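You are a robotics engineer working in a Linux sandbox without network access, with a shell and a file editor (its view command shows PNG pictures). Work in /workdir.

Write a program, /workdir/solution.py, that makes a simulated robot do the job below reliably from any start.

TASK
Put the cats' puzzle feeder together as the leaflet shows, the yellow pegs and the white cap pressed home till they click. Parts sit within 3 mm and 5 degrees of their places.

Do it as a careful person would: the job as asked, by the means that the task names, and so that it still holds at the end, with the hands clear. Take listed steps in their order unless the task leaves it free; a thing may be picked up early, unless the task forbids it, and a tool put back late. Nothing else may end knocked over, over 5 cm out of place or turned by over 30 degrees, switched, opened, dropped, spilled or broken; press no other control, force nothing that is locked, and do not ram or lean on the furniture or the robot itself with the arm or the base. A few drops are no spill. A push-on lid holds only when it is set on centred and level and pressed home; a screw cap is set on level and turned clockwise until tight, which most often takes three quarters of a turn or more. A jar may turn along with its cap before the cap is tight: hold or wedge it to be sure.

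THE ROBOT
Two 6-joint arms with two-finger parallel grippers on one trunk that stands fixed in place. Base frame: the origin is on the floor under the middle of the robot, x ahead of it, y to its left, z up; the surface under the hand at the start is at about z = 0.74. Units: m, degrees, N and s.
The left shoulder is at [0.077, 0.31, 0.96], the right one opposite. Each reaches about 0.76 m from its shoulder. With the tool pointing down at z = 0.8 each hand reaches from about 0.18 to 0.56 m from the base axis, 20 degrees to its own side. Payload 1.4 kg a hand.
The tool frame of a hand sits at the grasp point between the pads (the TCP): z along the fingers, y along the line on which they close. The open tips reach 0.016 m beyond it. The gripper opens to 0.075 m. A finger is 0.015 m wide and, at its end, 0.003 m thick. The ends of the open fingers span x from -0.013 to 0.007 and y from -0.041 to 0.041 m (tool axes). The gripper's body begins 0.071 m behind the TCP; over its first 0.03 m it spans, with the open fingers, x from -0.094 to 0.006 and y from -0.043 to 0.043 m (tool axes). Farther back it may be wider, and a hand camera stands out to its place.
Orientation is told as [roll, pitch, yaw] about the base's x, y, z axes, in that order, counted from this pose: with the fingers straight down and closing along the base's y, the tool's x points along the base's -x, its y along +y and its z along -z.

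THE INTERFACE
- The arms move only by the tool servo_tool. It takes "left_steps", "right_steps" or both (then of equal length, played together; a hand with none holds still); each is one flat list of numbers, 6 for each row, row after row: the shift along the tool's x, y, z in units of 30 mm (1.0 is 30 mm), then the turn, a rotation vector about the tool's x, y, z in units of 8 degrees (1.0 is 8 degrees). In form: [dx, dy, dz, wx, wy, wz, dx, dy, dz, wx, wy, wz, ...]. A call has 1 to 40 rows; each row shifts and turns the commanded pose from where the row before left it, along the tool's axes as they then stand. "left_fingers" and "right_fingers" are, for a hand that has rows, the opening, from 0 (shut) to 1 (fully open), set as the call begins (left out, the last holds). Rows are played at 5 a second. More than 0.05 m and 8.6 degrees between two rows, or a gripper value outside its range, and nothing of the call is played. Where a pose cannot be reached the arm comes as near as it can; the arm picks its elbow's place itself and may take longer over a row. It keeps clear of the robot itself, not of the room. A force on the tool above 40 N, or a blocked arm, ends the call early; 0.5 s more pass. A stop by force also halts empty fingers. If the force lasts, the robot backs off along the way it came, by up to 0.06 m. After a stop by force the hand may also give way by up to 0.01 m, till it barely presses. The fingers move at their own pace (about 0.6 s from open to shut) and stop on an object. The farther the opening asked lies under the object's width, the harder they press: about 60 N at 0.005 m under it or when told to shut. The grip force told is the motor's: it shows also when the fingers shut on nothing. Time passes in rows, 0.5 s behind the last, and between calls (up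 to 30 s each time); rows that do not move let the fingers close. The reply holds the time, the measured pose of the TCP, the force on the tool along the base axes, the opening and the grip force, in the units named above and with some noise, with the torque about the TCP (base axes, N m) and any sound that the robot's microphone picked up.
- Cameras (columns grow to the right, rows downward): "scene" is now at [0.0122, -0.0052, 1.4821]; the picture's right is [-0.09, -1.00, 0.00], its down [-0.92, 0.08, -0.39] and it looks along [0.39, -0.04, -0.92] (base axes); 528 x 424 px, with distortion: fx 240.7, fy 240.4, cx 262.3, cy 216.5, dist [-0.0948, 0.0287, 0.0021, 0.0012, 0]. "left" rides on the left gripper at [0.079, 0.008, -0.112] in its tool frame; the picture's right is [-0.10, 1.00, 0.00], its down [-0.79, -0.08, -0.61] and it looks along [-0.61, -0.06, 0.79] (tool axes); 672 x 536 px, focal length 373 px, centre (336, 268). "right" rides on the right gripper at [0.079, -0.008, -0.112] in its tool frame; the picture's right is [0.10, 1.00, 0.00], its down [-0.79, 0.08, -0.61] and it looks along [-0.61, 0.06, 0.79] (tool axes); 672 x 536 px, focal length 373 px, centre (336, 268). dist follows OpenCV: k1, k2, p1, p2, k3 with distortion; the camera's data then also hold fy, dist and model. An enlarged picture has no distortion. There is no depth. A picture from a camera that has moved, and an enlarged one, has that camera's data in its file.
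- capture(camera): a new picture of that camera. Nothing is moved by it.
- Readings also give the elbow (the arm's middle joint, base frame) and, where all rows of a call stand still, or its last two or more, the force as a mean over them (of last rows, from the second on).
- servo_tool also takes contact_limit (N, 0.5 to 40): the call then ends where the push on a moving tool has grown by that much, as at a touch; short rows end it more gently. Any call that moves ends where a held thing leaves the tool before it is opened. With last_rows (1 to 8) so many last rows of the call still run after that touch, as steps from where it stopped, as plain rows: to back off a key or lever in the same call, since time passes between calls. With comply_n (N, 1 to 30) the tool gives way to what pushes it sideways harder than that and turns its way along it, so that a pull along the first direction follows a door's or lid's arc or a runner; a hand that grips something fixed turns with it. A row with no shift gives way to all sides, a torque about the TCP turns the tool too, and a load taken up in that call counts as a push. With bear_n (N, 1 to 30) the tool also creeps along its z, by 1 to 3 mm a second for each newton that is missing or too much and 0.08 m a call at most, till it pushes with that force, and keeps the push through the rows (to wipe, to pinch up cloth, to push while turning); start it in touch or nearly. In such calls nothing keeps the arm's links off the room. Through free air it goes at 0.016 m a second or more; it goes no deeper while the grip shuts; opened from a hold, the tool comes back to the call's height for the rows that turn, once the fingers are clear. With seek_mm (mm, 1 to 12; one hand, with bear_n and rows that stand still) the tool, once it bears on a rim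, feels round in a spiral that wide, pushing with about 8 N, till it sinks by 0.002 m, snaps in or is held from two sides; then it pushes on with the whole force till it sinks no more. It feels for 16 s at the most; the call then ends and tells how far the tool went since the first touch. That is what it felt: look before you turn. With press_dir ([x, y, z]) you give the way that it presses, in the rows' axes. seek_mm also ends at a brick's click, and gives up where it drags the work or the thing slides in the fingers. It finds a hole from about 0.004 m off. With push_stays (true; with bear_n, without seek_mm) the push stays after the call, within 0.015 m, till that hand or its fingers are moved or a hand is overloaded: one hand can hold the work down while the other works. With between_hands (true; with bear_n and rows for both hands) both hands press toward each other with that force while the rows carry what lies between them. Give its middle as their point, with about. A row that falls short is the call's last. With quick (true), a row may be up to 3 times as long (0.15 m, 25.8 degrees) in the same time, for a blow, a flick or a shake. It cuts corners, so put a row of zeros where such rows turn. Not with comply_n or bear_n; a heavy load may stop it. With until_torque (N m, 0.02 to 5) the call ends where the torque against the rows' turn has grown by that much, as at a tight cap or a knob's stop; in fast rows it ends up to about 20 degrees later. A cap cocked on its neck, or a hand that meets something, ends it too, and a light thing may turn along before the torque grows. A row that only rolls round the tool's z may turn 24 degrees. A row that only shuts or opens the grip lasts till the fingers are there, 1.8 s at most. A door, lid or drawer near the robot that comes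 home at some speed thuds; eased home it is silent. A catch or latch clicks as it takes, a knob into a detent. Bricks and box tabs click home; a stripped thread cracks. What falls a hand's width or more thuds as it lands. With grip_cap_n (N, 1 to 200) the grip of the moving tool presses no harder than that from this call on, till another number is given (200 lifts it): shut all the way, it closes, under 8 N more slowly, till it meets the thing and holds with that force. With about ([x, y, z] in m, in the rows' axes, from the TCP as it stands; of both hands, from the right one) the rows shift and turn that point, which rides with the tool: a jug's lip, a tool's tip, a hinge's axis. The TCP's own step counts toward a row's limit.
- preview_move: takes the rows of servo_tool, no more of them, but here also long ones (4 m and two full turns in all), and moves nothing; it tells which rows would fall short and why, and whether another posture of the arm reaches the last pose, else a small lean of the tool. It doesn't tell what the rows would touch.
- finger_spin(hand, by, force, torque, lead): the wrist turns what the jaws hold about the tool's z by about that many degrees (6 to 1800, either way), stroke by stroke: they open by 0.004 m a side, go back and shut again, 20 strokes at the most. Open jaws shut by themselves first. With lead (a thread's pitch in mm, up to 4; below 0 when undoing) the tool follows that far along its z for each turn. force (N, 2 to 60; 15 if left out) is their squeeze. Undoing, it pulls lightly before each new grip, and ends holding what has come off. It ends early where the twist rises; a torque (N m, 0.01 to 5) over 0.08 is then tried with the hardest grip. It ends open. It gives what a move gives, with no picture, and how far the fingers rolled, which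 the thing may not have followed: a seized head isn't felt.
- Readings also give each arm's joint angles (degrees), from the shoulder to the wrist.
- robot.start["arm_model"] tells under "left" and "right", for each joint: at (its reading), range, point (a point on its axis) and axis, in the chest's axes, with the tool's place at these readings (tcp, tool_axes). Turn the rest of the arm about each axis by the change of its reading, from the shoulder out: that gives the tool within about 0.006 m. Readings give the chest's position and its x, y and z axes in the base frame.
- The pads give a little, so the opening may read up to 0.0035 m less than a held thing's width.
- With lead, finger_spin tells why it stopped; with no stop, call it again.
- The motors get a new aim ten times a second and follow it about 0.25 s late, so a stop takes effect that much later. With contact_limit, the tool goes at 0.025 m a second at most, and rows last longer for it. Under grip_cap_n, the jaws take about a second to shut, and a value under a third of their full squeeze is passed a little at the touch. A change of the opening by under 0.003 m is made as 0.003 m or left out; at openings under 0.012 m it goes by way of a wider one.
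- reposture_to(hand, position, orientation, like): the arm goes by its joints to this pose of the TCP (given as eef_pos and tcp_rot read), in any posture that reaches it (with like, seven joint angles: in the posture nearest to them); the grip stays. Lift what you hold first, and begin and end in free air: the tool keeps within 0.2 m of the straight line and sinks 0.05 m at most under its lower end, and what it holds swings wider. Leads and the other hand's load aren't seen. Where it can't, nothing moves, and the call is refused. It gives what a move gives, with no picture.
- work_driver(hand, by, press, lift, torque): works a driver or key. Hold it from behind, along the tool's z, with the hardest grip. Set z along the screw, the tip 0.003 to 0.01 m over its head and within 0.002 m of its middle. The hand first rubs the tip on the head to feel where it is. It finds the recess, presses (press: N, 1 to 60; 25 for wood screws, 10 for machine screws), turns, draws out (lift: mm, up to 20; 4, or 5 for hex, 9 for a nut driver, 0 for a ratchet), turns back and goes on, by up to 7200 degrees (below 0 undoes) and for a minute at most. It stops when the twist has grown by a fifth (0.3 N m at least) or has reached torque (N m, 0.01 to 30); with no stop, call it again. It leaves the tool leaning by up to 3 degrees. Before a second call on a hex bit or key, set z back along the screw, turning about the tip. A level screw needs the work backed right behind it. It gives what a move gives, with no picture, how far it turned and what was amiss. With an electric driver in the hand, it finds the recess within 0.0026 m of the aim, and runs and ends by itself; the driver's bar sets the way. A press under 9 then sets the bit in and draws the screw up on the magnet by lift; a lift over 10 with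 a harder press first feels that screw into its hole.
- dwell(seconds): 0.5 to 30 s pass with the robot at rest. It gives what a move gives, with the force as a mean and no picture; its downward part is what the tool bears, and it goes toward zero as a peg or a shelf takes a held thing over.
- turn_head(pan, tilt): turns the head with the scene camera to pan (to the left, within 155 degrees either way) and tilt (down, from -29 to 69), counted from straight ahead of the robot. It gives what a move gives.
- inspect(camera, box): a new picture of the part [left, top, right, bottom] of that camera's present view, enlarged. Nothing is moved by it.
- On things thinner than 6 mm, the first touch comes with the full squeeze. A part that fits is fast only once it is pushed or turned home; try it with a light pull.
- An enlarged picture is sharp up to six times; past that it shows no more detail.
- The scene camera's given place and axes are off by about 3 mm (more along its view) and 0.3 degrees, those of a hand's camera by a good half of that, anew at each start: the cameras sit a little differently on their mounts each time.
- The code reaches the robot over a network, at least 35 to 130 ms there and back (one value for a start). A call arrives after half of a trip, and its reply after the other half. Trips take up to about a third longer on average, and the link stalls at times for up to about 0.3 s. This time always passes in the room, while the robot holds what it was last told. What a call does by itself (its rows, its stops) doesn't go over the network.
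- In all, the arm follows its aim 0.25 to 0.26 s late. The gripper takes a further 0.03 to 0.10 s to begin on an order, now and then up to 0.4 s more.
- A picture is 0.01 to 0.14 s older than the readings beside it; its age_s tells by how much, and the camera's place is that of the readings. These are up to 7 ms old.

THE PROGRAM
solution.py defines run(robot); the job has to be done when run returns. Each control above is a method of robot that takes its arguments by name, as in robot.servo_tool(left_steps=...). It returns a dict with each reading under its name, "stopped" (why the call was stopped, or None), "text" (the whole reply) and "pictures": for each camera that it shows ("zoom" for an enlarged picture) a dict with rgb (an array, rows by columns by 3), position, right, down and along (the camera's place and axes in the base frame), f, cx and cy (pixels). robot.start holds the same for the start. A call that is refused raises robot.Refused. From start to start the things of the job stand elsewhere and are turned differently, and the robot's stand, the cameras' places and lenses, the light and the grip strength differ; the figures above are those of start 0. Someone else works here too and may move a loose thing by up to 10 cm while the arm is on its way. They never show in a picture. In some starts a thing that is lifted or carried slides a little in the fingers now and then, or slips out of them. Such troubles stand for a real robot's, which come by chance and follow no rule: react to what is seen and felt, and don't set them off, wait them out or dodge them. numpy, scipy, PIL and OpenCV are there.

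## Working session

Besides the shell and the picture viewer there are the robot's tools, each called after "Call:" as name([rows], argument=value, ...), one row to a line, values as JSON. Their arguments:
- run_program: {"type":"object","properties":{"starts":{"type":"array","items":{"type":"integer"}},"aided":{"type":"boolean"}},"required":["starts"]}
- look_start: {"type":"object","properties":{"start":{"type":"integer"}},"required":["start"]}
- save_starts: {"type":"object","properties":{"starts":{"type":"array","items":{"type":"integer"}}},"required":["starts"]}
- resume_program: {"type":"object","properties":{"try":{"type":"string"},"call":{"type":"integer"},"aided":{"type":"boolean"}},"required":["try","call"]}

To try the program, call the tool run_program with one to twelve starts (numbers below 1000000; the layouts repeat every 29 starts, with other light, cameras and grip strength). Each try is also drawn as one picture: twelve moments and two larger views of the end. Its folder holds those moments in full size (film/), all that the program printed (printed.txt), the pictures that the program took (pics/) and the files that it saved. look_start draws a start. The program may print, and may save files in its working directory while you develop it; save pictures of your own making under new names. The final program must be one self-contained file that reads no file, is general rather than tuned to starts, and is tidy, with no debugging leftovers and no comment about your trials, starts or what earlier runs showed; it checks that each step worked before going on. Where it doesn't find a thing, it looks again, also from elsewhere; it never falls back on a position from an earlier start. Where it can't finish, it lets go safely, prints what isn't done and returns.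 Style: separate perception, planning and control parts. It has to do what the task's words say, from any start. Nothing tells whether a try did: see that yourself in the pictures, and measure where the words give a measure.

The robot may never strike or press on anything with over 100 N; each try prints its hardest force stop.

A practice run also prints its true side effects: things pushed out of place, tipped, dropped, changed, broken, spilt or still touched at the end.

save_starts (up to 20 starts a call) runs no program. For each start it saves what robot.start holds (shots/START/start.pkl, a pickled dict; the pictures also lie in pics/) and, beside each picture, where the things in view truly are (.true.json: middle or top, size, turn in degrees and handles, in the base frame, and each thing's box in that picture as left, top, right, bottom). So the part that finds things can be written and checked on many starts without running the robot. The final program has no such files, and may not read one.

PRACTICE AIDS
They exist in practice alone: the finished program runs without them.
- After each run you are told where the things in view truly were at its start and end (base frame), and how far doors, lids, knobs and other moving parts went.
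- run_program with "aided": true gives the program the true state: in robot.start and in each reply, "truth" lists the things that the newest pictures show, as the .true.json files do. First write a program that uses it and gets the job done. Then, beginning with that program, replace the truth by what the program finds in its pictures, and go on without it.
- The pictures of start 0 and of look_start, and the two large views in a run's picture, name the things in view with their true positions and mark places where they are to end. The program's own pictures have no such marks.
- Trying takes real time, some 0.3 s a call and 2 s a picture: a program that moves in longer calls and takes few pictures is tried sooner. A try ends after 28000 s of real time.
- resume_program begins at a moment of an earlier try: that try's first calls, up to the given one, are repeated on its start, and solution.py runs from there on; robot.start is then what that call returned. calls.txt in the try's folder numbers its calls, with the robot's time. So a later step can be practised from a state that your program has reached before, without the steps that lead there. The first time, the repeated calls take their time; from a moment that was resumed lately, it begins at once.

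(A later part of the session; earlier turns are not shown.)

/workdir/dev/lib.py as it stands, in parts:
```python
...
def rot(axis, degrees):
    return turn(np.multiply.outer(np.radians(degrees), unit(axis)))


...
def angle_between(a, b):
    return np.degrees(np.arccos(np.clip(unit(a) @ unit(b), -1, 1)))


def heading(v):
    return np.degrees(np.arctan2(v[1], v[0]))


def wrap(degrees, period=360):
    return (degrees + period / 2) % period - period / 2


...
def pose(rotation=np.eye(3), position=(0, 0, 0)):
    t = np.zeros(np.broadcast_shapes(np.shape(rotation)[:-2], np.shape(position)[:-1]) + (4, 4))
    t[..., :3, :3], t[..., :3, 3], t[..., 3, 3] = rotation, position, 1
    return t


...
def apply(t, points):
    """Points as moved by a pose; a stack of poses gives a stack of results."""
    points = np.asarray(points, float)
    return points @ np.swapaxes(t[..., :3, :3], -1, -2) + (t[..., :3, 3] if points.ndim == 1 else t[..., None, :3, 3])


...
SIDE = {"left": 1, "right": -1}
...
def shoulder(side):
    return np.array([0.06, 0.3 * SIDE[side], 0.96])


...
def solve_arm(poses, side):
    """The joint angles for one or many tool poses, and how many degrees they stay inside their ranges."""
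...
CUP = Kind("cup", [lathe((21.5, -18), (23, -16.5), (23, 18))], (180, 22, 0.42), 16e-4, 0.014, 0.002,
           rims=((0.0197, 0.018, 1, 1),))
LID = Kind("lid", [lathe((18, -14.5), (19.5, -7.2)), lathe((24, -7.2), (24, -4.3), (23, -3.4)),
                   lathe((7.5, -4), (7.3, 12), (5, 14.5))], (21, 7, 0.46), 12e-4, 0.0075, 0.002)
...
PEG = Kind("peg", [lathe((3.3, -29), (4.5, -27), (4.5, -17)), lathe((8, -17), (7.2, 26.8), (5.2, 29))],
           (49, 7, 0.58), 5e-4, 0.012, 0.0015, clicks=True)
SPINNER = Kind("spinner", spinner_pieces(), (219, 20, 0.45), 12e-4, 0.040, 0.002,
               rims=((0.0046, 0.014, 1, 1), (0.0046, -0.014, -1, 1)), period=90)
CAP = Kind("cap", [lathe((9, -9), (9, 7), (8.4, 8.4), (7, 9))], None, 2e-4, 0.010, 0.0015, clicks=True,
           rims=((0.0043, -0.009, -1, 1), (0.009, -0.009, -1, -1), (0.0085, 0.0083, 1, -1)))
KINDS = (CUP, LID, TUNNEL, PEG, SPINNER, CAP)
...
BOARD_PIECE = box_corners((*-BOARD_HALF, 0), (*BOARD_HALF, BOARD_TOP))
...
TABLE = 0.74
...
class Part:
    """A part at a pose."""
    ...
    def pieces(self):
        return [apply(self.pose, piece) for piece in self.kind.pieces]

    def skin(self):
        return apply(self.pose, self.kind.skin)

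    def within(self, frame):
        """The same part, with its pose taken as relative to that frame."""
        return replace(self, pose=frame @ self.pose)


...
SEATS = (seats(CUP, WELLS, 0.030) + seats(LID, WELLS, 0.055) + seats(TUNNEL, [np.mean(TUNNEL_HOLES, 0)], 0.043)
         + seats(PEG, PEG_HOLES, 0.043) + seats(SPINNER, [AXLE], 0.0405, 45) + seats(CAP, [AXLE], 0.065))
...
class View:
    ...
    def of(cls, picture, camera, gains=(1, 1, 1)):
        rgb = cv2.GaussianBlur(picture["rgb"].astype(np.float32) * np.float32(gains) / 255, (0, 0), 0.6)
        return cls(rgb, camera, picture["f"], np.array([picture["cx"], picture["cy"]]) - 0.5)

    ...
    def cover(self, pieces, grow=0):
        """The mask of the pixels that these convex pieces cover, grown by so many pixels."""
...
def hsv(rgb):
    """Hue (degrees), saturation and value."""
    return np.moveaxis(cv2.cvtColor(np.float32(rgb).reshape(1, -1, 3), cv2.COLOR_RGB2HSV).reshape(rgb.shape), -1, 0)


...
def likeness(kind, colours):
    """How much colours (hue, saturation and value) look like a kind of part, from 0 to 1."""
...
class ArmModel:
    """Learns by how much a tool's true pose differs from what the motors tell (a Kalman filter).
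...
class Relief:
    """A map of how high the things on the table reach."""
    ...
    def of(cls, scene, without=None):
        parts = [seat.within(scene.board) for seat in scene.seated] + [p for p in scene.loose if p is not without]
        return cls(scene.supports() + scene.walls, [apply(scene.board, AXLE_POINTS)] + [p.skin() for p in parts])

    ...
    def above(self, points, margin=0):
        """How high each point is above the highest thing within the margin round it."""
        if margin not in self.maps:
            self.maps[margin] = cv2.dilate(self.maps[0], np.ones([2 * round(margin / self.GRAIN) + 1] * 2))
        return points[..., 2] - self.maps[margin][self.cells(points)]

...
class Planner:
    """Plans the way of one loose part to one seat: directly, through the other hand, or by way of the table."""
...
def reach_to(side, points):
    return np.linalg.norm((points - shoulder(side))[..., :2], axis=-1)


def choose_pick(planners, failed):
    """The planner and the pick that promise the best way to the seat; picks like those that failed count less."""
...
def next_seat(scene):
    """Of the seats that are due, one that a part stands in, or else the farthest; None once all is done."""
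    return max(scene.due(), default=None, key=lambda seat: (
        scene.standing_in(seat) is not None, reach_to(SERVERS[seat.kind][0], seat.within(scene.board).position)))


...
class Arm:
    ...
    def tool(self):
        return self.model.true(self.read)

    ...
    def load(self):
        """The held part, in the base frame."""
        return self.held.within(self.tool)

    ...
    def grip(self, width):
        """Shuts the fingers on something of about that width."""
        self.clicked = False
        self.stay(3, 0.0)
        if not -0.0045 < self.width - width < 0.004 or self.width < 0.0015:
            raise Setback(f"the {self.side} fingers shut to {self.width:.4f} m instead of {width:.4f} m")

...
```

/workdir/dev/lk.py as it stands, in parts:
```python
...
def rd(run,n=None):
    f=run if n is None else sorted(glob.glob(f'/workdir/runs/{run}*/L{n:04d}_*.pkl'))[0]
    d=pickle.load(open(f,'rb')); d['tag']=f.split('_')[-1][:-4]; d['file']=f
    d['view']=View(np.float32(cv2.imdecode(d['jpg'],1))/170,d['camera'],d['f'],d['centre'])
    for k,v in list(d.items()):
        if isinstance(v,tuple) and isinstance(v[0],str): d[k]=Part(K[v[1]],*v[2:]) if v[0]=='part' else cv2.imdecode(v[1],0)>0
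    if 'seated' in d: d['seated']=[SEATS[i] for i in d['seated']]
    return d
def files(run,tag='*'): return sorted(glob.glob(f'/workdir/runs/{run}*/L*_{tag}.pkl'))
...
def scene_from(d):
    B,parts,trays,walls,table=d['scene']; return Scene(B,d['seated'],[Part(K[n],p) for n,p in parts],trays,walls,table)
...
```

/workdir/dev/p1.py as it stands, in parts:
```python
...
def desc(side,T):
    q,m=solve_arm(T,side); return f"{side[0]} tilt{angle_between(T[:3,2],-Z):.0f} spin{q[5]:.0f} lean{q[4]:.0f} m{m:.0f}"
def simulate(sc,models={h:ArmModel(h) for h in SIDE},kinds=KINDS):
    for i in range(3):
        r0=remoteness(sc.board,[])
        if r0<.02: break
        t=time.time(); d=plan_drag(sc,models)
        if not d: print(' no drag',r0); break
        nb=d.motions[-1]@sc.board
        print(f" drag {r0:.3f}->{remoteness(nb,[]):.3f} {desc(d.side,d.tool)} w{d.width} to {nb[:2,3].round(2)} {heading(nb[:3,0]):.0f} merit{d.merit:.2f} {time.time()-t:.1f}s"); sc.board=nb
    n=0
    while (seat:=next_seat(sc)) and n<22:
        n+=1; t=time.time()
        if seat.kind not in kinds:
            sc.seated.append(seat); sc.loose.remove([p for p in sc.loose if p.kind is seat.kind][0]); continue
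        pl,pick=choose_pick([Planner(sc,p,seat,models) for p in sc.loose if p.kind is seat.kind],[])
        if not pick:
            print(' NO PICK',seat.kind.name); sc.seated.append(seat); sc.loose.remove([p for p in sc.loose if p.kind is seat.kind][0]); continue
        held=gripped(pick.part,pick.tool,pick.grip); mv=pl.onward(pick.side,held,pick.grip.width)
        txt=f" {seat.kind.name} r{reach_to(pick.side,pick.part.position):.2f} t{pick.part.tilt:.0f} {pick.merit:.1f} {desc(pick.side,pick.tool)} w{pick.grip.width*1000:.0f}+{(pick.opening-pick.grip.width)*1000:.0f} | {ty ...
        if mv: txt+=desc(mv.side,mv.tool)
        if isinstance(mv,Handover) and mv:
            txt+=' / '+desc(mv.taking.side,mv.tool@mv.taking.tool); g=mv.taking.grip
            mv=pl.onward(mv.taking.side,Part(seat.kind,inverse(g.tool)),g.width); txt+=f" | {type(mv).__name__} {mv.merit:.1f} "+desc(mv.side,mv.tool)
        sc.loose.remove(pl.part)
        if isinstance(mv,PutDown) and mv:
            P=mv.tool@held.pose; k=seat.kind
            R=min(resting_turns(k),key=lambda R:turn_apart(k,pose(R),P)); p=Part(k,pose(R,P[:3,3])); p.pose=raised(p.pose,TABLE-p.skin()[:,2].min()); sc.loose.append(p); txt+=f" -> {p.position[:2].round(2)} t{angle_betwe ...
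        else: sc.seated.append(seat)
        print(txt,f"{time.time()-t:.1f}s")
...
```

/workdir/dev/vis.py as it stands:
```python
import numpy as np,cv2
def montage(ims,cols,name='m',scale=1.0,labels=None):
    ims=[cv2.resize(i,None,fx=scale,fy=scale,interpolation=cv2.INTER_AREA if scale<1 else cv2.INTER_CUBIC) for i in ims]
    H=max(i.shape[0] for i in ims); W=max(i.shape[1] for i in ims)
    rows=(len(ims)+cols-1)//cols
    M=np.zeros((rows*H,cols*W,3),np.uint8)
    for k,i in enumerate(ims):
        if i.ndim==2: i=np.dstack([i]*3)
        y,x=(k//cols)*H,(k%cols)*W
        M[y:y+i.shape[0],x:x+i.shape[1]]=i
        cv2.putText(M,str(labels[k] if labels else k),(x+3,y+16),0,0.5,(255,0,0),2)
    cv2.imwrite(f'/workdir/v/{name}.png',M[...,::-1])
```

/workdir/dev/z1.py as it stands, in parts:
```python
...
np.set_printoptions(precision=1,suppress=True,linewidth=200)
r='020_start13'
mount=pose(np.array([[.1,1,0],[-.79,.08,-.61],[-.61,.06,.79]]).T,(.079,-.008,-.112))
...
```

```bash
cd /workdir/dev; cat > z5.py <<'E'
from lk import *
np.set_printoptions(precision=2,suppress=True,linewidth=200)
for run in sorted(glob.glob('/workdir/runs/020_*')):
    r=run.split('/')[-1]; fs=files(r,'survey'); o={}
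    for f in (fs[0],fs[len(fs)//2]):
        d=rd(f); v=d['view']; sc=scene_from(d); col=hsv(v.rgb)
        for p in sc.loose+[s.within(sc.board) for s in sc.seated if s.kind is not CUP]:
            m=cv2.erode(np.uint8(v.cover(p.pieces())),np.ones((5,5)))>0
            if m.sum()>20: o.setdefault(p.kind.name,[]).append(np.median(col[:,m],1))
    d=rd(fs[0]); v=d['view']; sc=scene_from(d); col=hsv(v.rgb)
    b=np.median(col[:,v.cover([apply(sc.board,BOARD_PIECE)])],1); t=np.median(col[:,v.cover(sc.trays[:1])],1)
    print(r[9:],'board',b,'tray',t,' '.join(f"{k} h{np.min(x,0)[0]:.0f}-{np.max(x,0)[0]:.0f} s{np.min(x,0)[1]:.2f}-{np.max(x,0)[1]:.2f}" for k,x in o.items() if k in('lid','peg','cup')))
E
python3 z5.py
```

```text
0 board [39.05  0.54  0.66] tray [180.     0.09   0.32] cup h173-174 s0.49-0.60 lid h26-27 s0.66-0.76 peg h44-49 s0.73-0.80
1 board [37.38  0.54  0.66] tray [192.     0.14   0.3 ] cup h175-178 s0.60-0.67 lid h23-23 s0.63-0.74 peg h46-48 s0.74-0.76
10 board [37.38  0.54  0.65] tray [190.     0.13   0.27] cup h175-176 s0.63-0.63 lid h23-23 s0.71-0.75 peg h46-47 s0.74-0.75
13 board [37.38  0.54  0.65] tray [198.     0.17   0.33] cup h176-178 s0.63-0.67 lid h23-24 s0.63-0.78 peg h43-48 s0.75-0.80
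14 board [38.64  0.54  0.66] tray [192.    0.1   0.3] cup h175-175 s0.60-0.60 lid h24-25 s0.66-0.76 peg h48-48 s0.74-0.75
2 board [38.64  0.54  0.65] tray [192.     0.1    0.29] cup h174-175 s0.52-0.62 lid h24-25 s0.74-0.77 peg h48-48 s0.73-0.74
3 board [37.38  0.54  0.67] tray [190.     0.16   0.33] cup h174-175 s0.58-0.60 lid h24-24 s0.61-0.77 peg h45-47 s0.76-0.80
4 board [38.64  0.54  0.65] tray [190.     0.12   0.32] cup h175-175 s0.60-0.60 lid h24-25 s0.68-0.77 peg h47-48 s0.74-0.75
5 board [40.33  0.53  0.67] tray [180.     0.04   0.31] cup h170-171 s0.51-0.59 lid h26-27 s0.76-0.76 peg h36-51 s0.67-0.80
6 board [38.64  0.54  0.65] tray [192.     0.1    0.32] cup h175-175 s0.60-0.61 lid h25-27 s0.61-0.75 peg h43-49 s0.73-0.79
8 board [38.64  0.55  0.66] tray [192.     0.15   0.32] cup h175-175 s0.52-0.63 lid h24-24 s0.56-0.79 peg h47-47 s0.76-0.78
9 board [40.    0.53  0.67] tray [168.     0.1    0.34] cup h172-172 s0.49-0.59 lid h27-28 s0.73-0.75 peg h37-49 s0.72-0.79
```

```bash
cd /workdir/dev; cat > z6.py <<'E'
from lk import *
import pickle
data=[]
for run in sorted(glob.glob('/workdir/runs/020_*')):
    r=run.split('/')[-1]
    for f in files(r,'part')+files(r,'check')+files(r,'held')[::3]:
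        d=rd(f); p=d['seen']
        if p.score<.75: continue
        v=d['view']; m=cv2.erode(np.uint8(v.cover(p.pieces())&~d['hidden']),np.ones((7,7)))>0
        if m.sum()>50: data.append((r[9:],'hand',p.kind.name,f[-16:],v.rgb[m][::max(1,m.sum()//300)]))
    fs=files(r,'survey')
    for f in fs[:18:3]:
        d=rd(f); v=d['view']; sc=scene_from(d)
        for p in sc.loose+[s.within(sc.board) for s in d['seated'] if s.kind is not CUP]:
            m=cv2.erode(np.uint8(v.cover(p.pieces())),np.ones((5,5)))>0
            if m.sum()>20: data.append((r[9:],'head',p.kind.name,f[-16:],v.rgb[m][::max(1,m.sum()//300)]))
    d=rd(fs[0]); v=d['view']; sc=scene_from(d)
    for nm,pcs in (('board',[apply(sc.board,BOARD_PIECE)]),('rack',[t for t in sc.trays if t[:,2].max()>.755])):
        m=cv2.erode(np.uint8(v.cover(pcs)&~v.cover([q for p in sc.loose for q in p.pieces()],3)),np.ones((3,3)))>0
        data.append((r[9:],'head',nm,'',v.rgb[m][::max(1,m.sum()//2000)]))
pickle.dump(data,open('colours.pkl','wb'))
E
python3 z6.py; cat > z7.py <<'E'
from lk import *
np.set_printoptions(precision=2,suppress=True,linewidth=200)
data=pickle.load(open('colours.pkl','rb'))
for cam in ('head','hand'):
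    for k in KINDS:
        ds=[d for d in data if d[1]==cam and d[2]==k.name]
        cov=np.array([likeness(k,hsv(d[4])).mean() for d in ds]); o=np.argsort(cov)
        print(cam,k.name,len(ds),np.percentile(cov,[0,5,25,50]),[(ds[i][0],ds[i][3][:5],*np.median(hsv(ds[i][4]),1).round(2).tolist()) for i in o[:3]].__repr__().replace('999999','').replace('00000','')[:0],[f"{ds[i][0]}:{np.median(hsv(ds[i][4]),1)}" for i in o[:3]])
for nm in ('board','rack'):
    px=np.vstack([d[4] for d in data if d[2]==nm]); c=hsv(px)
    print(nm,np.percentile(c,[1,10,50,90,99],axis=1).T, 'as lid',[round(float(likeness(LID,hsv(d[4])).mean()),2) for d in data if d[2]==nm],'as peg',max(round(float(likeness(PEG,hsv(d[4])).mean()),2) for d in data if d[2]==nm))
for nm in('lid','peg'): print(nm,np.percentile(hsv(np.vstack([d[4] for d in data if d[2]==nm and d[1]=='head'])),[1,10,50,90,99],axis=1).T)
E
python3 z7.py
```

```text
head cup 60 [0.94 0.97 0.99 1.  ]  ['0:[173.14   0.58   0.26]', '5:[170.4    0.59   0.29]', '1:[174.55   0.51   0.32]']
head lid 205 [0.24 0.52 0.9  0.99]  ['5:[30.99  0.71  0.72]', '9:[28.39  0.75  0.74]', '9:[28.39  0.73  0.73]']
head tunnel 72 [0.88 0.93 0.97 0.98]  ['9:[97.67  0.51  0.54]', '6:[99.18  0.51  0.54]', '9:[96.82  0.51  0.54]']
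head peg 288 [0.84 0.94 0.99 1.  ]  ['5:[51.03  0.69  0.72]', '5:[51.24  0.68  0.72]', '5:[51.43  0.69  0.72]']
head spinner 72 [0.32 0.9  0.94 0.99]  ['3:[220.91   0.35   0.31]', '8:[220.     0.42   0.31]', '6:[218.77   0.5    0.41]']
head cap 72 [0.56 0.58 0.71 0.74]  ['10:[48.    0.09  0.51]', '10:[43.64  0.09  0.51]', '10:[44.    0.09  0.51]']
hand cup 265 [0.52 0.71 0.79 0.91]  ['8:[150.     0.46   0.22]', '0:[144.     0.54   0.23]', '9:[147.27   0.54   0.25]']
hand lid 204 [0.5  0.83 0.98 1.  ]  ['9:[28.39  0.72  0.74]', '9:[27.39  0.77  0.71]', '5:[25.71  0.79  0.61]']
hand tunnel 108 [0.36 0.51 0.85 0.96]  ['6:[66.    0.38  0.24]', '1:[81.18  0.41  0.19]', '8:[100.     0.37   0.19]']
hand peg 300 [0.43 0.74 0.91 0.96]  ['9:[40.    0.57  0.28]', '6:[40.    0.63  0.26]', '8:[41.38  0.65  0.29]']
hand spinner 46 [0.32 0.37 0.46 0.82]  ['6:[218.57   0.36   0.18]', '6:[218.64   0.41   0.22]', '2:[221.05   0.38   0.24]']
hand cap 27 [0.   0.1  0.5  0.66]  ['6:[37.14  0.34  0.26]', '6:[36.52  0.23  0.46]', '3:[48.    0.1   0.42]']
board [[33.16 35.24 38.64 40.33 41.73]
 [ 0.46  0.5   0.54  0.59  0.7 ]
 [ 0.25  0.46  0.66  0.72  0.74]] as lid [0.0, 0.0, 0.0, 0.0, 0.0, 0.0, 0.0, 0.0, 0.0, 0.0, 0.0, 0.0] as peg 0.01
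rack [[27.27 30.   32.31 34.84 36.84]
 [ 0.39  0.48  0.53  0.6   0.77]
 [ 0.15  0.29  0.62  0.7   0.72]] as lid [0.03, 0.02, 0.02, 0.02, 0.01, 0.02, 0.02, 0.02, 0.01, 0.02, 0.02, 0.01] as peg 0.0
lid [[20.8  22.4  24.3  27.45 30.32]
 [ 0.55  0.65  0.75  0.8   0.87]
 [ 0.46  0.57  0.72  0.79  0.86]]
peg [[35.77 42.19 46.87 49.5  53.85]
 [ 0.65  0.71  0.75  0.8   0.86]
 [ 0.33  0.48  0.7   0.78  0.82]]
```

```bash
cd /workdir/dev; cat ed.py; cat > b1.py <<'E'
# far-peg coverage on synthetic placements
from lk import *
from p1 import desc
import re
models={h:ArmModel(h) for h in SIDE}
rng=np.random.default_rng(int(sys.argv[1]) if len(sys.argv)>1 else 0)
base=[]
for r,n in (('020_start13',578),('020_start9',507)): base.append(scene_from(rd(r,n)))
s10=scene_from(rd('020_start10',378)); s10.seated=list(SEATS[:9]); s10.loose=[p for p in s10.loose if p.kind in(SPINNER,CAP)]; base.append(s10)
res=[]
for i in range(int(sys.argv[2]) if len(sys.argv)>2 else 45):
    sc=base[i%3]; sc=replace(sc,loose=[p for p in sc.loose if p.kind is not PEG]); rel=Relief.of(sc)
    rack=[t for t in sc.trays if t[:,2].max()>.755 and np.ptp(t[:,0])>.15][0]; far=np.array([rack[:,0].max(),rack[:,1].mean(),0])
    while 1:
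        p=far+(rng.uniform(-.03,.06),rng.uniform(-.12,.07),TABLE+.008); part=Part(PEG,pose(rot(Z,rng.uniform(0,360))@rot(Y,91),p))
        if rel.above(part.skin()).min()>-.0008 and reach_to('right',p)<.69: break
    sc.loose.append(part); seat=next_seat(sc); t=time.time()
    pl,pick=choose_pick([Planner(sc,part,seat,models)],[])
    rr=reach_to('right',p); ang=abs(wrap(heading(part.pose[:3,2])-heading(p-shoulder('right')),180))
    gapmm=next((m for m in range(2,40,2) if rel.above(part.skin(),m/1000).min()<-.002),40)
    txt=f"r{rr:.2f} ang{ang:.0f} gap{gapmm} "
    if pick:
        sk=angle_between(pick.tool[:3,1],(pick.part.pose@pick.grip.tool)[:3,1])
        txt+=f"{pick.merit:.1f} {desc('right',pick.tool)} el{solve_arm(pick.tool,'right')[0][2]:.0f} roll{np.degrees(np.arcsin(abs(pick.tool[2,1]))):.0f} skew{sk:.0f} z{pick.grip.family.split(',')[2]} w{pick.grip.width*1000:.0f}+{(pick.opening-pick.grip.width)*1000:.0f} scoop{pick.scoop*1000:.0f}"
    else: txt+='NO PICK'
    res.append((rr,txt+f' {time.time()-t:.1f}s',pick.merit))
for r in sorted(res): print(r[1])
print('no pick',sum(r[2]<-500 for r in res),'of',len(res),'median',np.median([r[2] for r in res]).round(2))
E
python3 b1.py
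```

```text
import sys
def sub(f,a,b,n=1):
    p='/workdir/src/'+f if not f.startswith('/') else f
    s=open(p).read()
    assert s.count(a)==n,(f,s.count(a),a[:80])
    open(p,'w').write(s.replace(a,b))
def between(f,a,b,new):
    p='/workdir/src/'+f if not f.startswith('/') else f
    s=open(p).read()
    assert s.count(a)==1,(f,s.count(a),a)
    i=s.index(a); j=s.index(b,i+1) if b else len(s)
    open(p,'w').write(s[:i]+new+s[j:])
r0.58 ang53 gap8 -0.6 r tilt39 spin-53 lean-33 m16 el53 roll0 skew0 z -9 w16+14 scoop0 0.4s
r0.60 ang40 gap16 -0.6 r tilt39 spin-39 lean-27 m16 el54 roll0 skew0 z -9 w16+14 scoop0 0.2s
r0.61 ang12 gap20 -0.1 r tilt31 spin-12 lean-7 m17 el56 roll0 skew0 z 17 w15+14 scoop0 1.6s
r0.61 ang35 gap6 -0.4 r tilt39 spin-33 lean-24 m17 el55 roll0 skew0 z -9 w16+9 scoop0 0.2s
r0.61 ang20 gap2 -1.1 r tilt29 spin19 lean10 m11 el44 roll0 skew0 z -9 w16+9 scoop6 0.2s
r0.61 ang22 gap8 -0.3 r tilt39 spin20 lean16 m21 el63 roll0 skew0 z -9 w16+14 scoop0 0.2s
r0.61 ang75 gap4 -2.3 r tilt34 spin56 lean18 m12 el46 roll15 skew19 z -9 w16+9 scoop-0 0.5s
r0.62 ang72 gap8 -2.2 r tilt41 spin-79 lean-36 m6 el34 roll15 skew0 z -26 w9+9 scoop2 0.3s
r0.62 ang61 gap4 -1.2 r tilt32 spin64 lean20 m9 el39 roll15 skew0 z -9 w16+9 scoop-0 0.2s
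r0.62 ang46 gap6 -1.0 r tilt34 spin-46 lean-12 m11 el44 roll15 skew0 z -9 w16+9 scoop0 0.7s
r0.62 ang83 gap2 -2.8 r tilt34 spin63 lean22 m7 el35 roll15 skew19 z -9 w16+9 scoop-0 0.9s
r0.62 ang72 gap6 -2.8 r tilt32 spin54 lean15 m8 el38 roll15 skew19 z -3 w16+9 scoop-0 0.7s
r0.63 ang72 gap16 -0.8 r tilt40 spin17 lean12 m16 el54 roll1 skew0 z 0 w58+14 scoop0 1.0s
r0.63 ang63 gap16 -1.7 r tilt41 spin-67 lean-32 m7 el37 roll15 skew0 z -9 w16+9 scoop4 0.2s
r0.63 ang10 gap4 -1.7 r tilt32 spin-13 lean10 m5 el33 roll15 skew0 z -9 w16+9 scoop0 0.2s
r0.63 ang90 gap20 -1.0 r tilt40 spin0 lean-1 m17 el56 roll1 skew0 z 0 w58+14 scoop0 1.3s
r0.63 ang46 gap16 -0.9 r tilt49 spin43 lean38 m11 el44 roll0 skew0 z -9 w16+14 scoop0 0.2s
r0.63 ang60 gap16 -1.1 r tilt40 spin28 lean20 m10 el41 roll1 skew0 z 0 w58+14 scoop0 1.1s
r0.63 ang25 gap10 -0.2 r tilt39 spin-23 lean-18 m12 el46 roll0 skew0 z -9 w16+14 scoop0 0.2s
r0.64 ang19 gap10 -0.2 r tilt39 spin17 lean13 m14 el50 roll0 skew0 z -9 w16+14 scoop0 0.2s
r0.64 ang26 gap6 -0.9 r tilt41 spin22 lean18 m7 el37 roll0 skew0 z -9 w16+14 scoop0 2.6s
r0.64 ang19 gap10 -0.5 r tilt39 spin17 lean13 m14 el50 roll0 skew0 z -9 w16+9 scoop0 0.2s
r0.64 ang61 gap16 -2.2 r tilt41 spin66 lean31 m8 el37 roll15 skew0 z -26 w9+9 scoop-2 0.2s
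r0.64 ang86 gap28 -1.0 r tilt40 spin4 lean2 m13 el49 roll1 skew0 z 0 w58+14 scoop0 0.9s
r0.64 ang70 gap26 -1.4 r tilt40 spin17 lean15 m9 el40 roll1 skew0 z 0 w58+14 scoop0 0.5s
r0.64 ang81 gap32 -3.4 r tilt32 spin109 lean-23 m2 el26 roll15 skew19 z -9 w16+9 scoop0 1.1s
r0.64 ang55 gap14 -1.8 r tilt40 spin-14 lean-10 m11 el44 roll1 skew20 z 0 w58+14 scoop0 1.6s
r0.64 ang83 gap36 -1.0 r tilt40 spin5 lean6 m12 el45 roll1 skew0 z 0 w58+14 scoop0 1.0s
r0.64 ang70 gap28 -1.4 r tilt40 spin18 lean13 m9 el40 roll1 skew0 z 0 w58+14 scoop0 0.6s
r0.64 ang78 gap4 -2.9 r tilt32 spin112 lean-22 m6 el33 roll15 skew19 z -9 w16+9 scoop0 0.5s
r0.65 ang8 gap10 -1.0 r tilt39 spin-7 lean-6 m18 el58 roll0 skew0 z -26 w9+14 scoop0 0.3s
r0.65 ang84 gap24 -1.9 r tilt40 spin-13 lean-9 m9 el40 roll1 skew20 z 0 w58+14 scoop0 0.6s
r0.65 ang14 gap16 -1.7 r tilt43 spin-19 lean3 m20 el61 roll15 skew0 z 17 w15+9 scoop6 0.6s
r0.65 ang74 gap32 -1.4 r tilt40 spin-13 lean-12 m7 el35 roll1 skew0 z 0 w58+14 scoop0 0.9s
r0.65 ang79 gap8 NO PICK 0.1s
r0.67 ang54 gap4 -3.9 r tilt41 spin38 lean12 m4 el30 roll15 skew19 z -9 w16+9 scoop-4 0.2s
r0.67 ang49 gap6 -3.6 r tilt41 spin33 lean9 m5 el32 roll15 skew19 z -9 w16+9 scoop-4 0.2s
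r0.67 ang54 gap6 -3.9 r tilt51 spin-57 lean-37 m3 el28 roll15 skew0 z -26 w9+8 scoop7 0.2s
r0.67 ang81 gap22 NO PICK 0.1s
r0.67 ang59 gap6 NO PICK 0.1s
r0.68 ang89 gap18 NO PICK 0.1s
r0.68 ang70 gap10 NO PICK 0.1s
r0.68 ang65 gap16 NO PICK 0.1s
r0.68 ang8 gap8 -2.0 r tilt41 spin14 lean-8 m6 el35 roll15 skew0 z -26 w9+9 scoop-2 0.2s
r0.69 ang51 gap14 NO PICK 0.1s
no pick 7 of 45 median -1.68
```

```bash
cd /workdir/dev; sed -n '/PICK cap/,/SURVEY/p' ../runs/020_start6/log.txt | head -60 | grep -vE "go r|board" | cut -c1-150; ls ../runs/020_start6/L06[0-4]*{held,check,part}.pkl | xargs -n1 basename | tr '\n' ' '
```

```text
605 PICK cap [432.6 -317.4 756.0] t 5.51 merit -0.04 right r0.37 tilt25 spin-7 lean-6 m51 (0, 0, 2, 0, 9, 0, 9, 20, 0) w18+14 scoop0
607   part cap [1.6 0.7 -2.0] turn 3.01 score 0.87
609   check cap [0.8 -0.8 -1.5] turn 1.16 score 0.82
611   reached r [-0.0 -0.7 -1.3 | -0.5 -0.1 -0.2] along 1.27
612   grip 16.80
614   held cap [1.8 0.0 -4.0 | 0.0 14.3 -0.2] score 0.81
614 ONWARD Seating -0.50 right r0.51 tilt36 spin68 lean34 m23 [348.0 120.8 811.1]
617   held cap [2.2 -0.6 -4.7 | 0.2 -5.3 -0.4] score 0.75
620   held cap [-11.6 0.4 -9.9 | 0.5 8.8 -0.8] score 0.71
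624   press 4 3 False z 82.32
625   held cap [-0.2 0.4 0.9 | -0.1 3.7 0.2] score 0.70
626 landed cap foot-entry [-0.5 2.0 18.8] miss [-27.6 41.3 0.0] tilt 10.14
629 SETBACK the cap can't be seated as it is held
640   held cap [21.8 0.4 7.9 | 0.3 -41.3 -0.0] score 0.56
643   press 2 3 False z 18.12
644 SETBACK the right arm was stopped: stopped in row 2 (right hand): the force on the tool changed by as much as was asked; the commanded pose now li
644   eased z 18.21
645   let go z 17.93
647   let go z 67.62
657 SURVEY real 1289 cpu 115 sim 769 [338.2 13.4] 111.37 seated 12 loose 1 trays 4
657 PICK cap [328.9 -244.4 749.4] t 3.09 merit -0.05 right r0.27 tilt20 spin41 lean11 m31 (0, 0, 2, 0, 9, 0, 9, 20, 0) w18+14 scoop0
659   part cap [1.4 -0.5 -0.0] turn 5.97 score 0.92
661   check cap [0.6 -0.6 -0.9] turn 0.08 score 0.80
663   reached r [0.2 0.2 -2.1 | -0.1 0.6 -0.0] along 2.12
664   grip 16.80
666   held cap [-2.3 0.1 1.9 | -0.9 5.2 1.0] score 0.58
666 ONWARD Seating -0.21 right r0.51 tilt25 spin-34 lean-15 m26 [341.2 119.9 813.7]
669   held cap [2.1 -0.0 -3.5 | 0.2 8.6 -0.4] score 0.64
672   held cap [0.2 -0.0 -0.3 | 0.2 -0.4 -0.2] score 0.64
676   press 4 3 False z 82.99
677   held cap [0.1 0.0 -0.2 | 0.4 0.3 -0.5] score 0.64
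678 landed cap foot-entry [2.1 1.3 2.2] miss [6.3 3.2 0.0] tilt 0.91
682   held cap [0.7 -0.3 -1.2 | 0.4 1.7 -0.5] score 0.66
685   held cap [-0.0 0.5 0.2 | -0.3 -0.5 0.6] score 0.66
689   press 4 3 False z 82.78
690   held cap [-0.1 0.1 0.3 | 0.0 -0.5 0.1] score 0.61
691 landed cap foot-entry [-1.0 -1.6 2.2] miss [-3.9 2.5 0.0] tilt 1.72
692   press 30 8 False z 80.31
L0607_part.pkl L0609_check.pkl L0614_held.pkl L0617_held.pkl L0620_held.pkl L0625_held.pkl L0640_held.pkl 
```

```bash
cd /workdir/dev; python3 lk.py 020_start6 607 609 614 617 620 625 640 666 669 677 020_start0 $(ls ../runs/020_start0/*held.pkl | tail -12 | head -2 | sed 's/.*L0\([0-9]*\)_.*/\1/') c=4 s=.7
```

```text
(no output)
```

View /workdir/v/m.png

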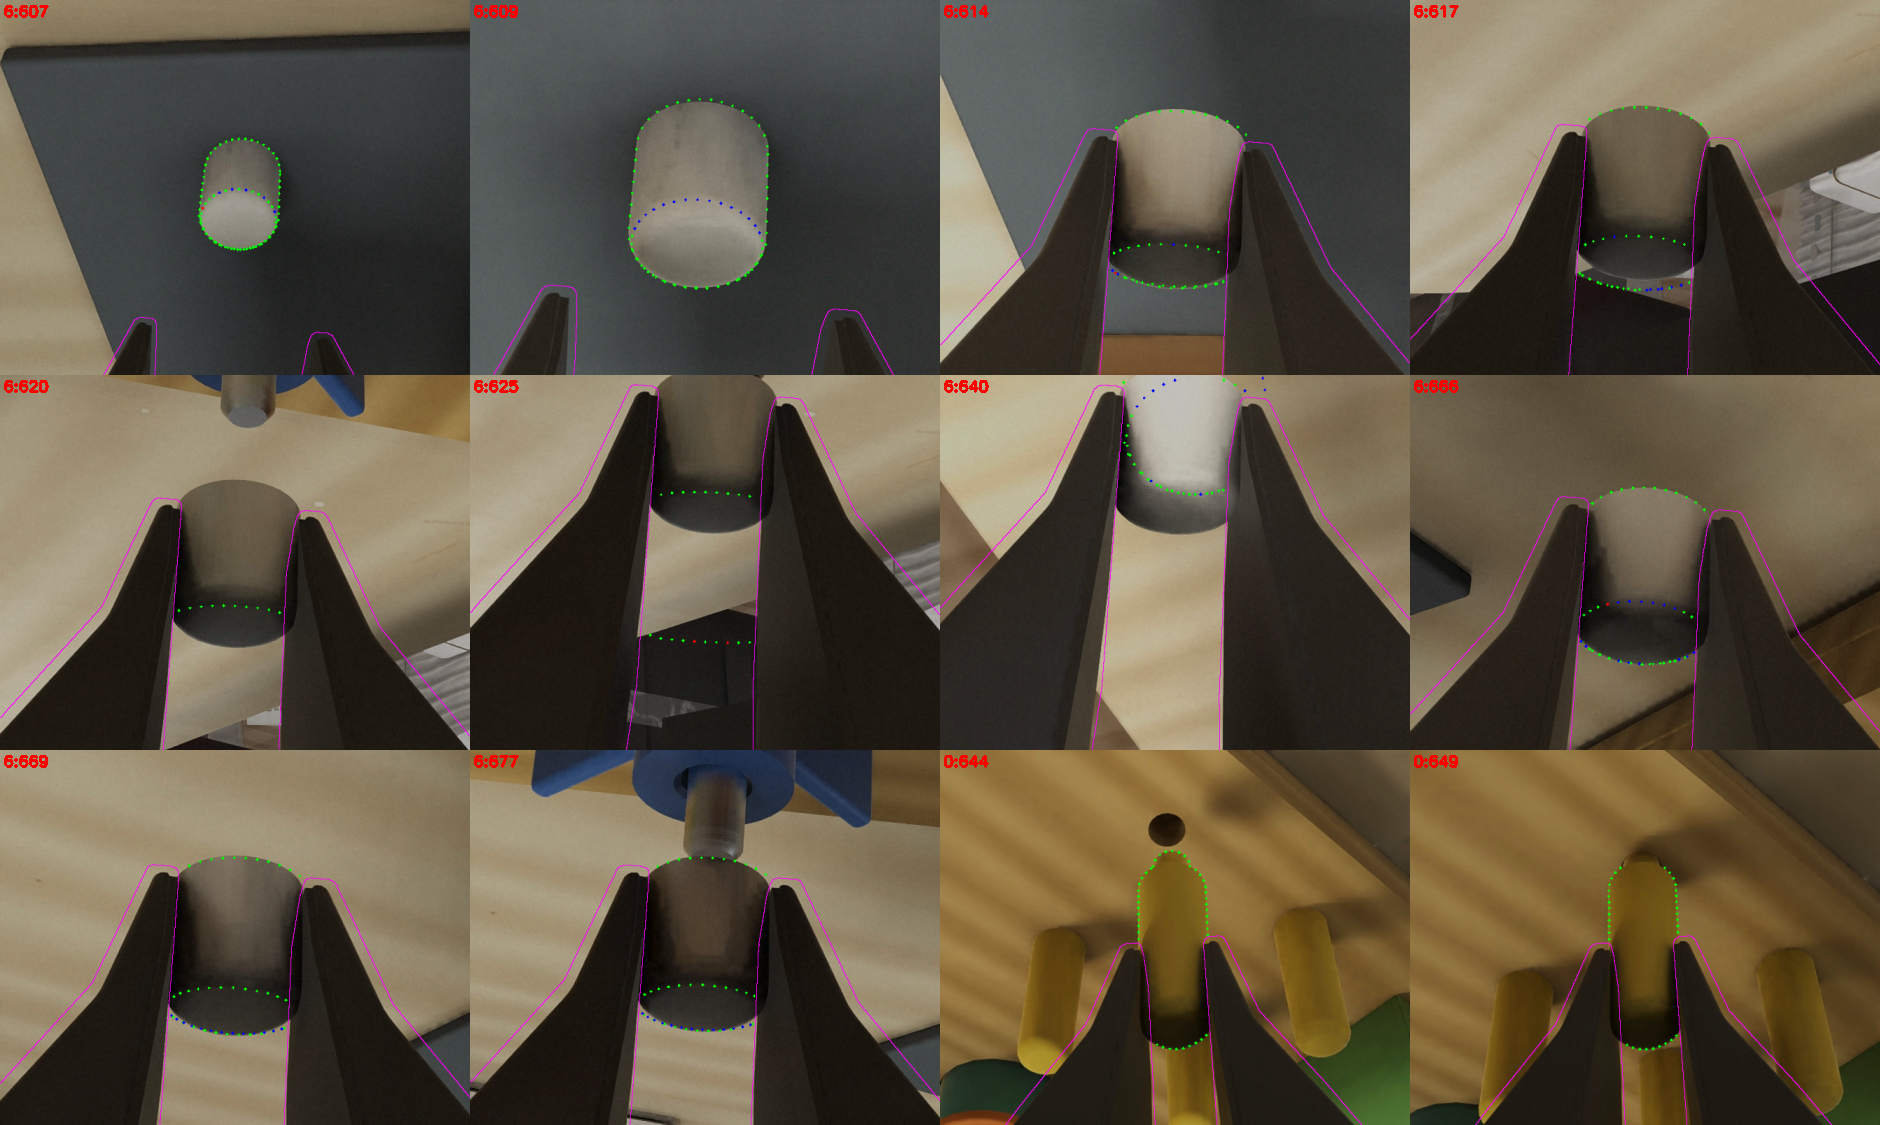

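```bash
cd /workdir; sed -n 150,330p src/d_vision.py
```

```text
        """How many of the points have an edge close by."""
        return np.sum(self.weights * ramp(np.abs(self.offsets), 1.5 * tolerance, 0.5 * tolerance))


def silhouette(view, pieces, spacing):
    """Points on the outline of a union of convex pieces, with the outward normals in the picture."""
    points, normals, owners, fences = [], [], [], []
    for index, piece in enumerate(pieces):
        pixels = view.project(piece)
        order = cv2.convexHull(np.float32(pixels), returnPoints=False)[:, 0]
        corners, sides = pixels[order], pixels[np.roll(order, -1)] - pixels[order]
        lengths = np.maximum(np.linalg.norm(sides, axis=1), 1e-6)
        outward = np.c_[sides[:, 1], -sides[:, 0]] / lengths[:, None]
        fences.append((outward, np.sum(outward * corners, 1)))
        ends = np.cumsum(lengths)
        along = np.arange(spacing / 2, ends[-1], max(spacing, ends[-1] / 400))
        side = np.searchsorted(ends, along)
        share = (1 - (ends[side] - along) / lengths[side])[:, None]
        points.append(piece[order[side]] * (1 - share) + piece[np.roll(order, -1)[side]] * share)
        normals.append(outward[side])
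        owners.append(np.full(len(side), index))
    points, normals, owners = np.vstack(points), np.vstack(normals), np.concatenate(owners)
    probes = view.project(points) + 1.5 * normals
    free = np.ones(len(points), bool)
    for index, (outward, limit) in enumerate(fences):
        free &= (owners == index) | ((probes @ outward.T - limit).max(1) > 0)
    return points[free], normals[free]


def curve_normals(view, points, tangents, outward):
    """The normals in the picture of a curve's points, on the side that the outward directions point to."""
    pixels = view.project(points)
    along = unit(view.project(points + 1e-4 * tangents) - pixels)
    normals = np.c_[along[:, 1], -along[:, 0]]
    return normals * np.sign(np.sum(normals * (view.project(points + 1e-4 * outward) - pixels), 1))[:, None]


def circle(view, frame, middle, radius, spacing):
    """Points on a level circle of a frame, with the outward normals in the picture."""
    count = int(np.clip(2 * np.pi * radius * view.scale(apply(frame, middle)) / spacing, 12, 48))
    spokes = ring(1, 0, count) @ frame[:3, :3].T
    points = apply(frame, middle) + radius * spokes
    return points, curve_normals(view, points, np.cross(frame[:3, 2], spokes), spokes)


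STRIDE = 0.5  # pixels between the samples across an edge


def find_edges(view, points, normals, reach, hidden, strength, outer=False):
    """Searches along each normal for the best edge; strength rates the places on the colour profiles."""
    reach = max(reach, 1.5)
    pixels = view.project(points)
    clear = view.local(points)[:, 2] > 0.03
    for along in (-3, 0, 3):
        clear &= ~view.lookup(hidden, pixels + along * normals)
    points, normals, pixels = points[clear], normals[clear], pixels[clear]
    if not len(points):
        return Edges(view, points, normals, np.zeros(0), np.zeros(0), np.zeros(0, bool))
    steps = np.arange(-np.ceil(reach / STRIDE) - 7, np.ceil(reach / STRIDE) + 8) * STRIDE
    places = pixels[:, None] + steps[:, None] * normals[:, None]
    tangents = np.c_[-normals[:, 1], normals[:, 0]][:, None]
    profiles = sum(view.colours(places + side * tangents) for side in (-1, 0, 1)) / 3
    rating = strength(profiles) * ~view.lookup(hidden, places)
    best = 6 + np.argmax((rating * (1 - 0.4 * (steps / (reach + 1)) ** 2))[:, 6:-6], 1)
    rows = np.arange(len(best))
    for _ in range(2):
        best = np.clip(best + np.sign(rating[rows, best + 1] - rating[rows, best - 1]).astype(int)
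                       * (np.maximum(rating[rows, best + 1], rating[rows, best - 1]) > rating[rows, best]),
                       5, len(steps) - 6)
    before, peak, after = (rating[rows, best + k] for k in (-1, 0, 1))
    fine = np.clip((after - before) / np.maximum(2 * (2 * peak - before - after), 1e-9), -1, 1)
    weights = ramp(peak, 0.3, 1.0) * (peak >= np.maximum(before, after))
    return Edges(view, points, normals, steps[best] + fine * STRIDE, weights, np.full(len(points), outer))


def slope(profiles):
    return gaussian_filter1d(profiles, 1.2, axis=1, order=1) / STRIDE


def beside(values, pixels):
    """Profile values that many pixels farther out."""
    index = np.clip(np.arange(values.shape[1]) + int(round(pixels / STRIDE)), 0, values.shape[1] - 1)
    return values[:, index]


def contrast(profiles, shading=1.0):
    """How fast the colour changes along the profiles; changes of brightness alone count by the given share."""
    change = slope(np.log(profiles + 0.05))
    brightness = change.mean(2)
    return np.hypot(1.5 * np.linalg.norm(change - brightness[..., None], axis=2), 1.7 * shading * brightness)


def outline_strength(kind):
    """Rates edges, and the higher where they have the kind's colour within and another without."""
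    def strength(profiles):
        like = likeness(kind, hsv(profiles))
        within = np.maximum(beside(like, -2), beside(like, -3))
        without = np.minimum(beside(like, 2), beside(like, 3))
        if kind is CAP:  # its sides take on the colour of what it stands on
            return contrast(profiles, 0.7) / 0.025 * (0.6 + 0.4 * within) * (1 - 0.5 * without)
        return contrast(profiles, 0.35) / 0.04 * (0.3 + 0.7 * within) * (1 - 0.9 * without)
    return strength


def hollow_strength(profiles):
    """Rates edges that are darker within."""
    brightness = profiles.mean(2)
    return slope(brightness) / (brightness.mean(1, keepdims=True) + 0.02) / 0.05


def board_rim_strength(profiles):
    """Rates edges that have the board's top within, and its shaded side or something paler without."""
    hue, saturation, _ = hsv(profiles)
    wood = beside(hue_near(hue, 39, 9) * ramp(saturation, 0.36, 0.46), -2.5)
    return contrast(profiles) / 0.06 * wood * np.maximum(ramp(-slope(saturation), 0.005, 0.03),
                                                         ramp(-hollow_strength(profiles), 0.7, 1.5))


def part_edges(view, part, reach, hidden):
    """A part's outline and openings, measured in a picture; reach is in metres."""
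    scale = view.scale(part.position)
    spacing = max(2.5, 0.0015 * scale)
    points, normals = silhouette(view, part.pieces(), spacing)
    shown = (points - part.foot) @ part.pose[:3, 2] > part.sunk - 0.0003
    found = [find_edges(view, points[shown], normals[shown], reach * scale, hidden, outline_strength(part.kind), True)]
    for radius, z, facing, darker in part.kind.rims:
        if facing * part.pose[:3, 2] @ unit(view.eye - apply(part.pose, (0, 0, z))) > 0.3:
            found.append(find_edges(view, *circle(view, part.pose, (0, 0, z), radius, spacing),
                                    min(reach, 0.5 * radius) * scale, hidden,
                                    lambda profiles: darker * hollow_strength(profiles)))
    return found


def refine(start, measure, spread, reaches, expected=None):
    """Fits a pose to edges.

    measure(pose, reach) gives a list of Edges; spread is the covariance of the twist by which the pose may differ
    from the expected one. Returns the pose, its covariance, and the last edges.
    """
    current, expected = start, start if expected is None else expected
    prior = np.zeros((7, 7))
    prior[:6, :6], prior[6, 6] = np.linalg.inv(spread), 1 / 0.35 ** 2  # the last unknown: outlines that seem too fat
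    information = prior
    for reach in reaches:
        found = [e for e in measure(current, reach) if len(e.points)]
        if not found:
            break
        jacobian = np.vstack([np.c_[e.jacobian(current[:3, 3]), e.outer] for e in found])
        offsets = np.concatenate([e.offsets for e in found])
        weights = np.concatenate([e.weights * e.trust for e in found])
        width = np.concatenate([np.full(len(e.points), max(0.6, 0.35 * reach * e.view.scale(e.points.mean(0))))
                                for e in found])
        weights = weights / (0.7 * width) ** 2 / max(1.0, weights.sum() / 40)
        pull = prior @ np.r_[twist_between(current, expected), 0]
        step = np.zeros(7)
        for softness in (4, 2, 1, 1):
            robust = weights / (1 + ((offsets - jacobian @ step) / (softness * width)) ** 2) ** 2
            information = prior + jacobian.T @ (robust[:, None] * jacobian)
            step = np.linalg.solve(information, pull + jacobian.T @ (robust * offsets))
        current = nudged(current, step[:6])
    return current, np.linalg.inv(information)[:6, :6], measure(current, reaches[-1])


def spread_of(shift, angle):
    """A twist's covariance from its scatter along each axis, in metres and degrees."""
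    return np.diag(np.r_[np.broadcast_to(shift, 3), np.radians(np.broadcast_to(angle, 3))] ** 2)


def agreement(edges, tolerance=0.0006):
    """How many model points have an edge close by, and how many were looked at; each counts by its trust."""
    seen = [e for e in edges if len(e.points)]
    return (sum(e.trust * e.agreement(max(0.9, tolerance * e.view.scale(e.points.mean(0)))) for e in seen),
            sum(e.trust * len(e.points) for e in seen))
```

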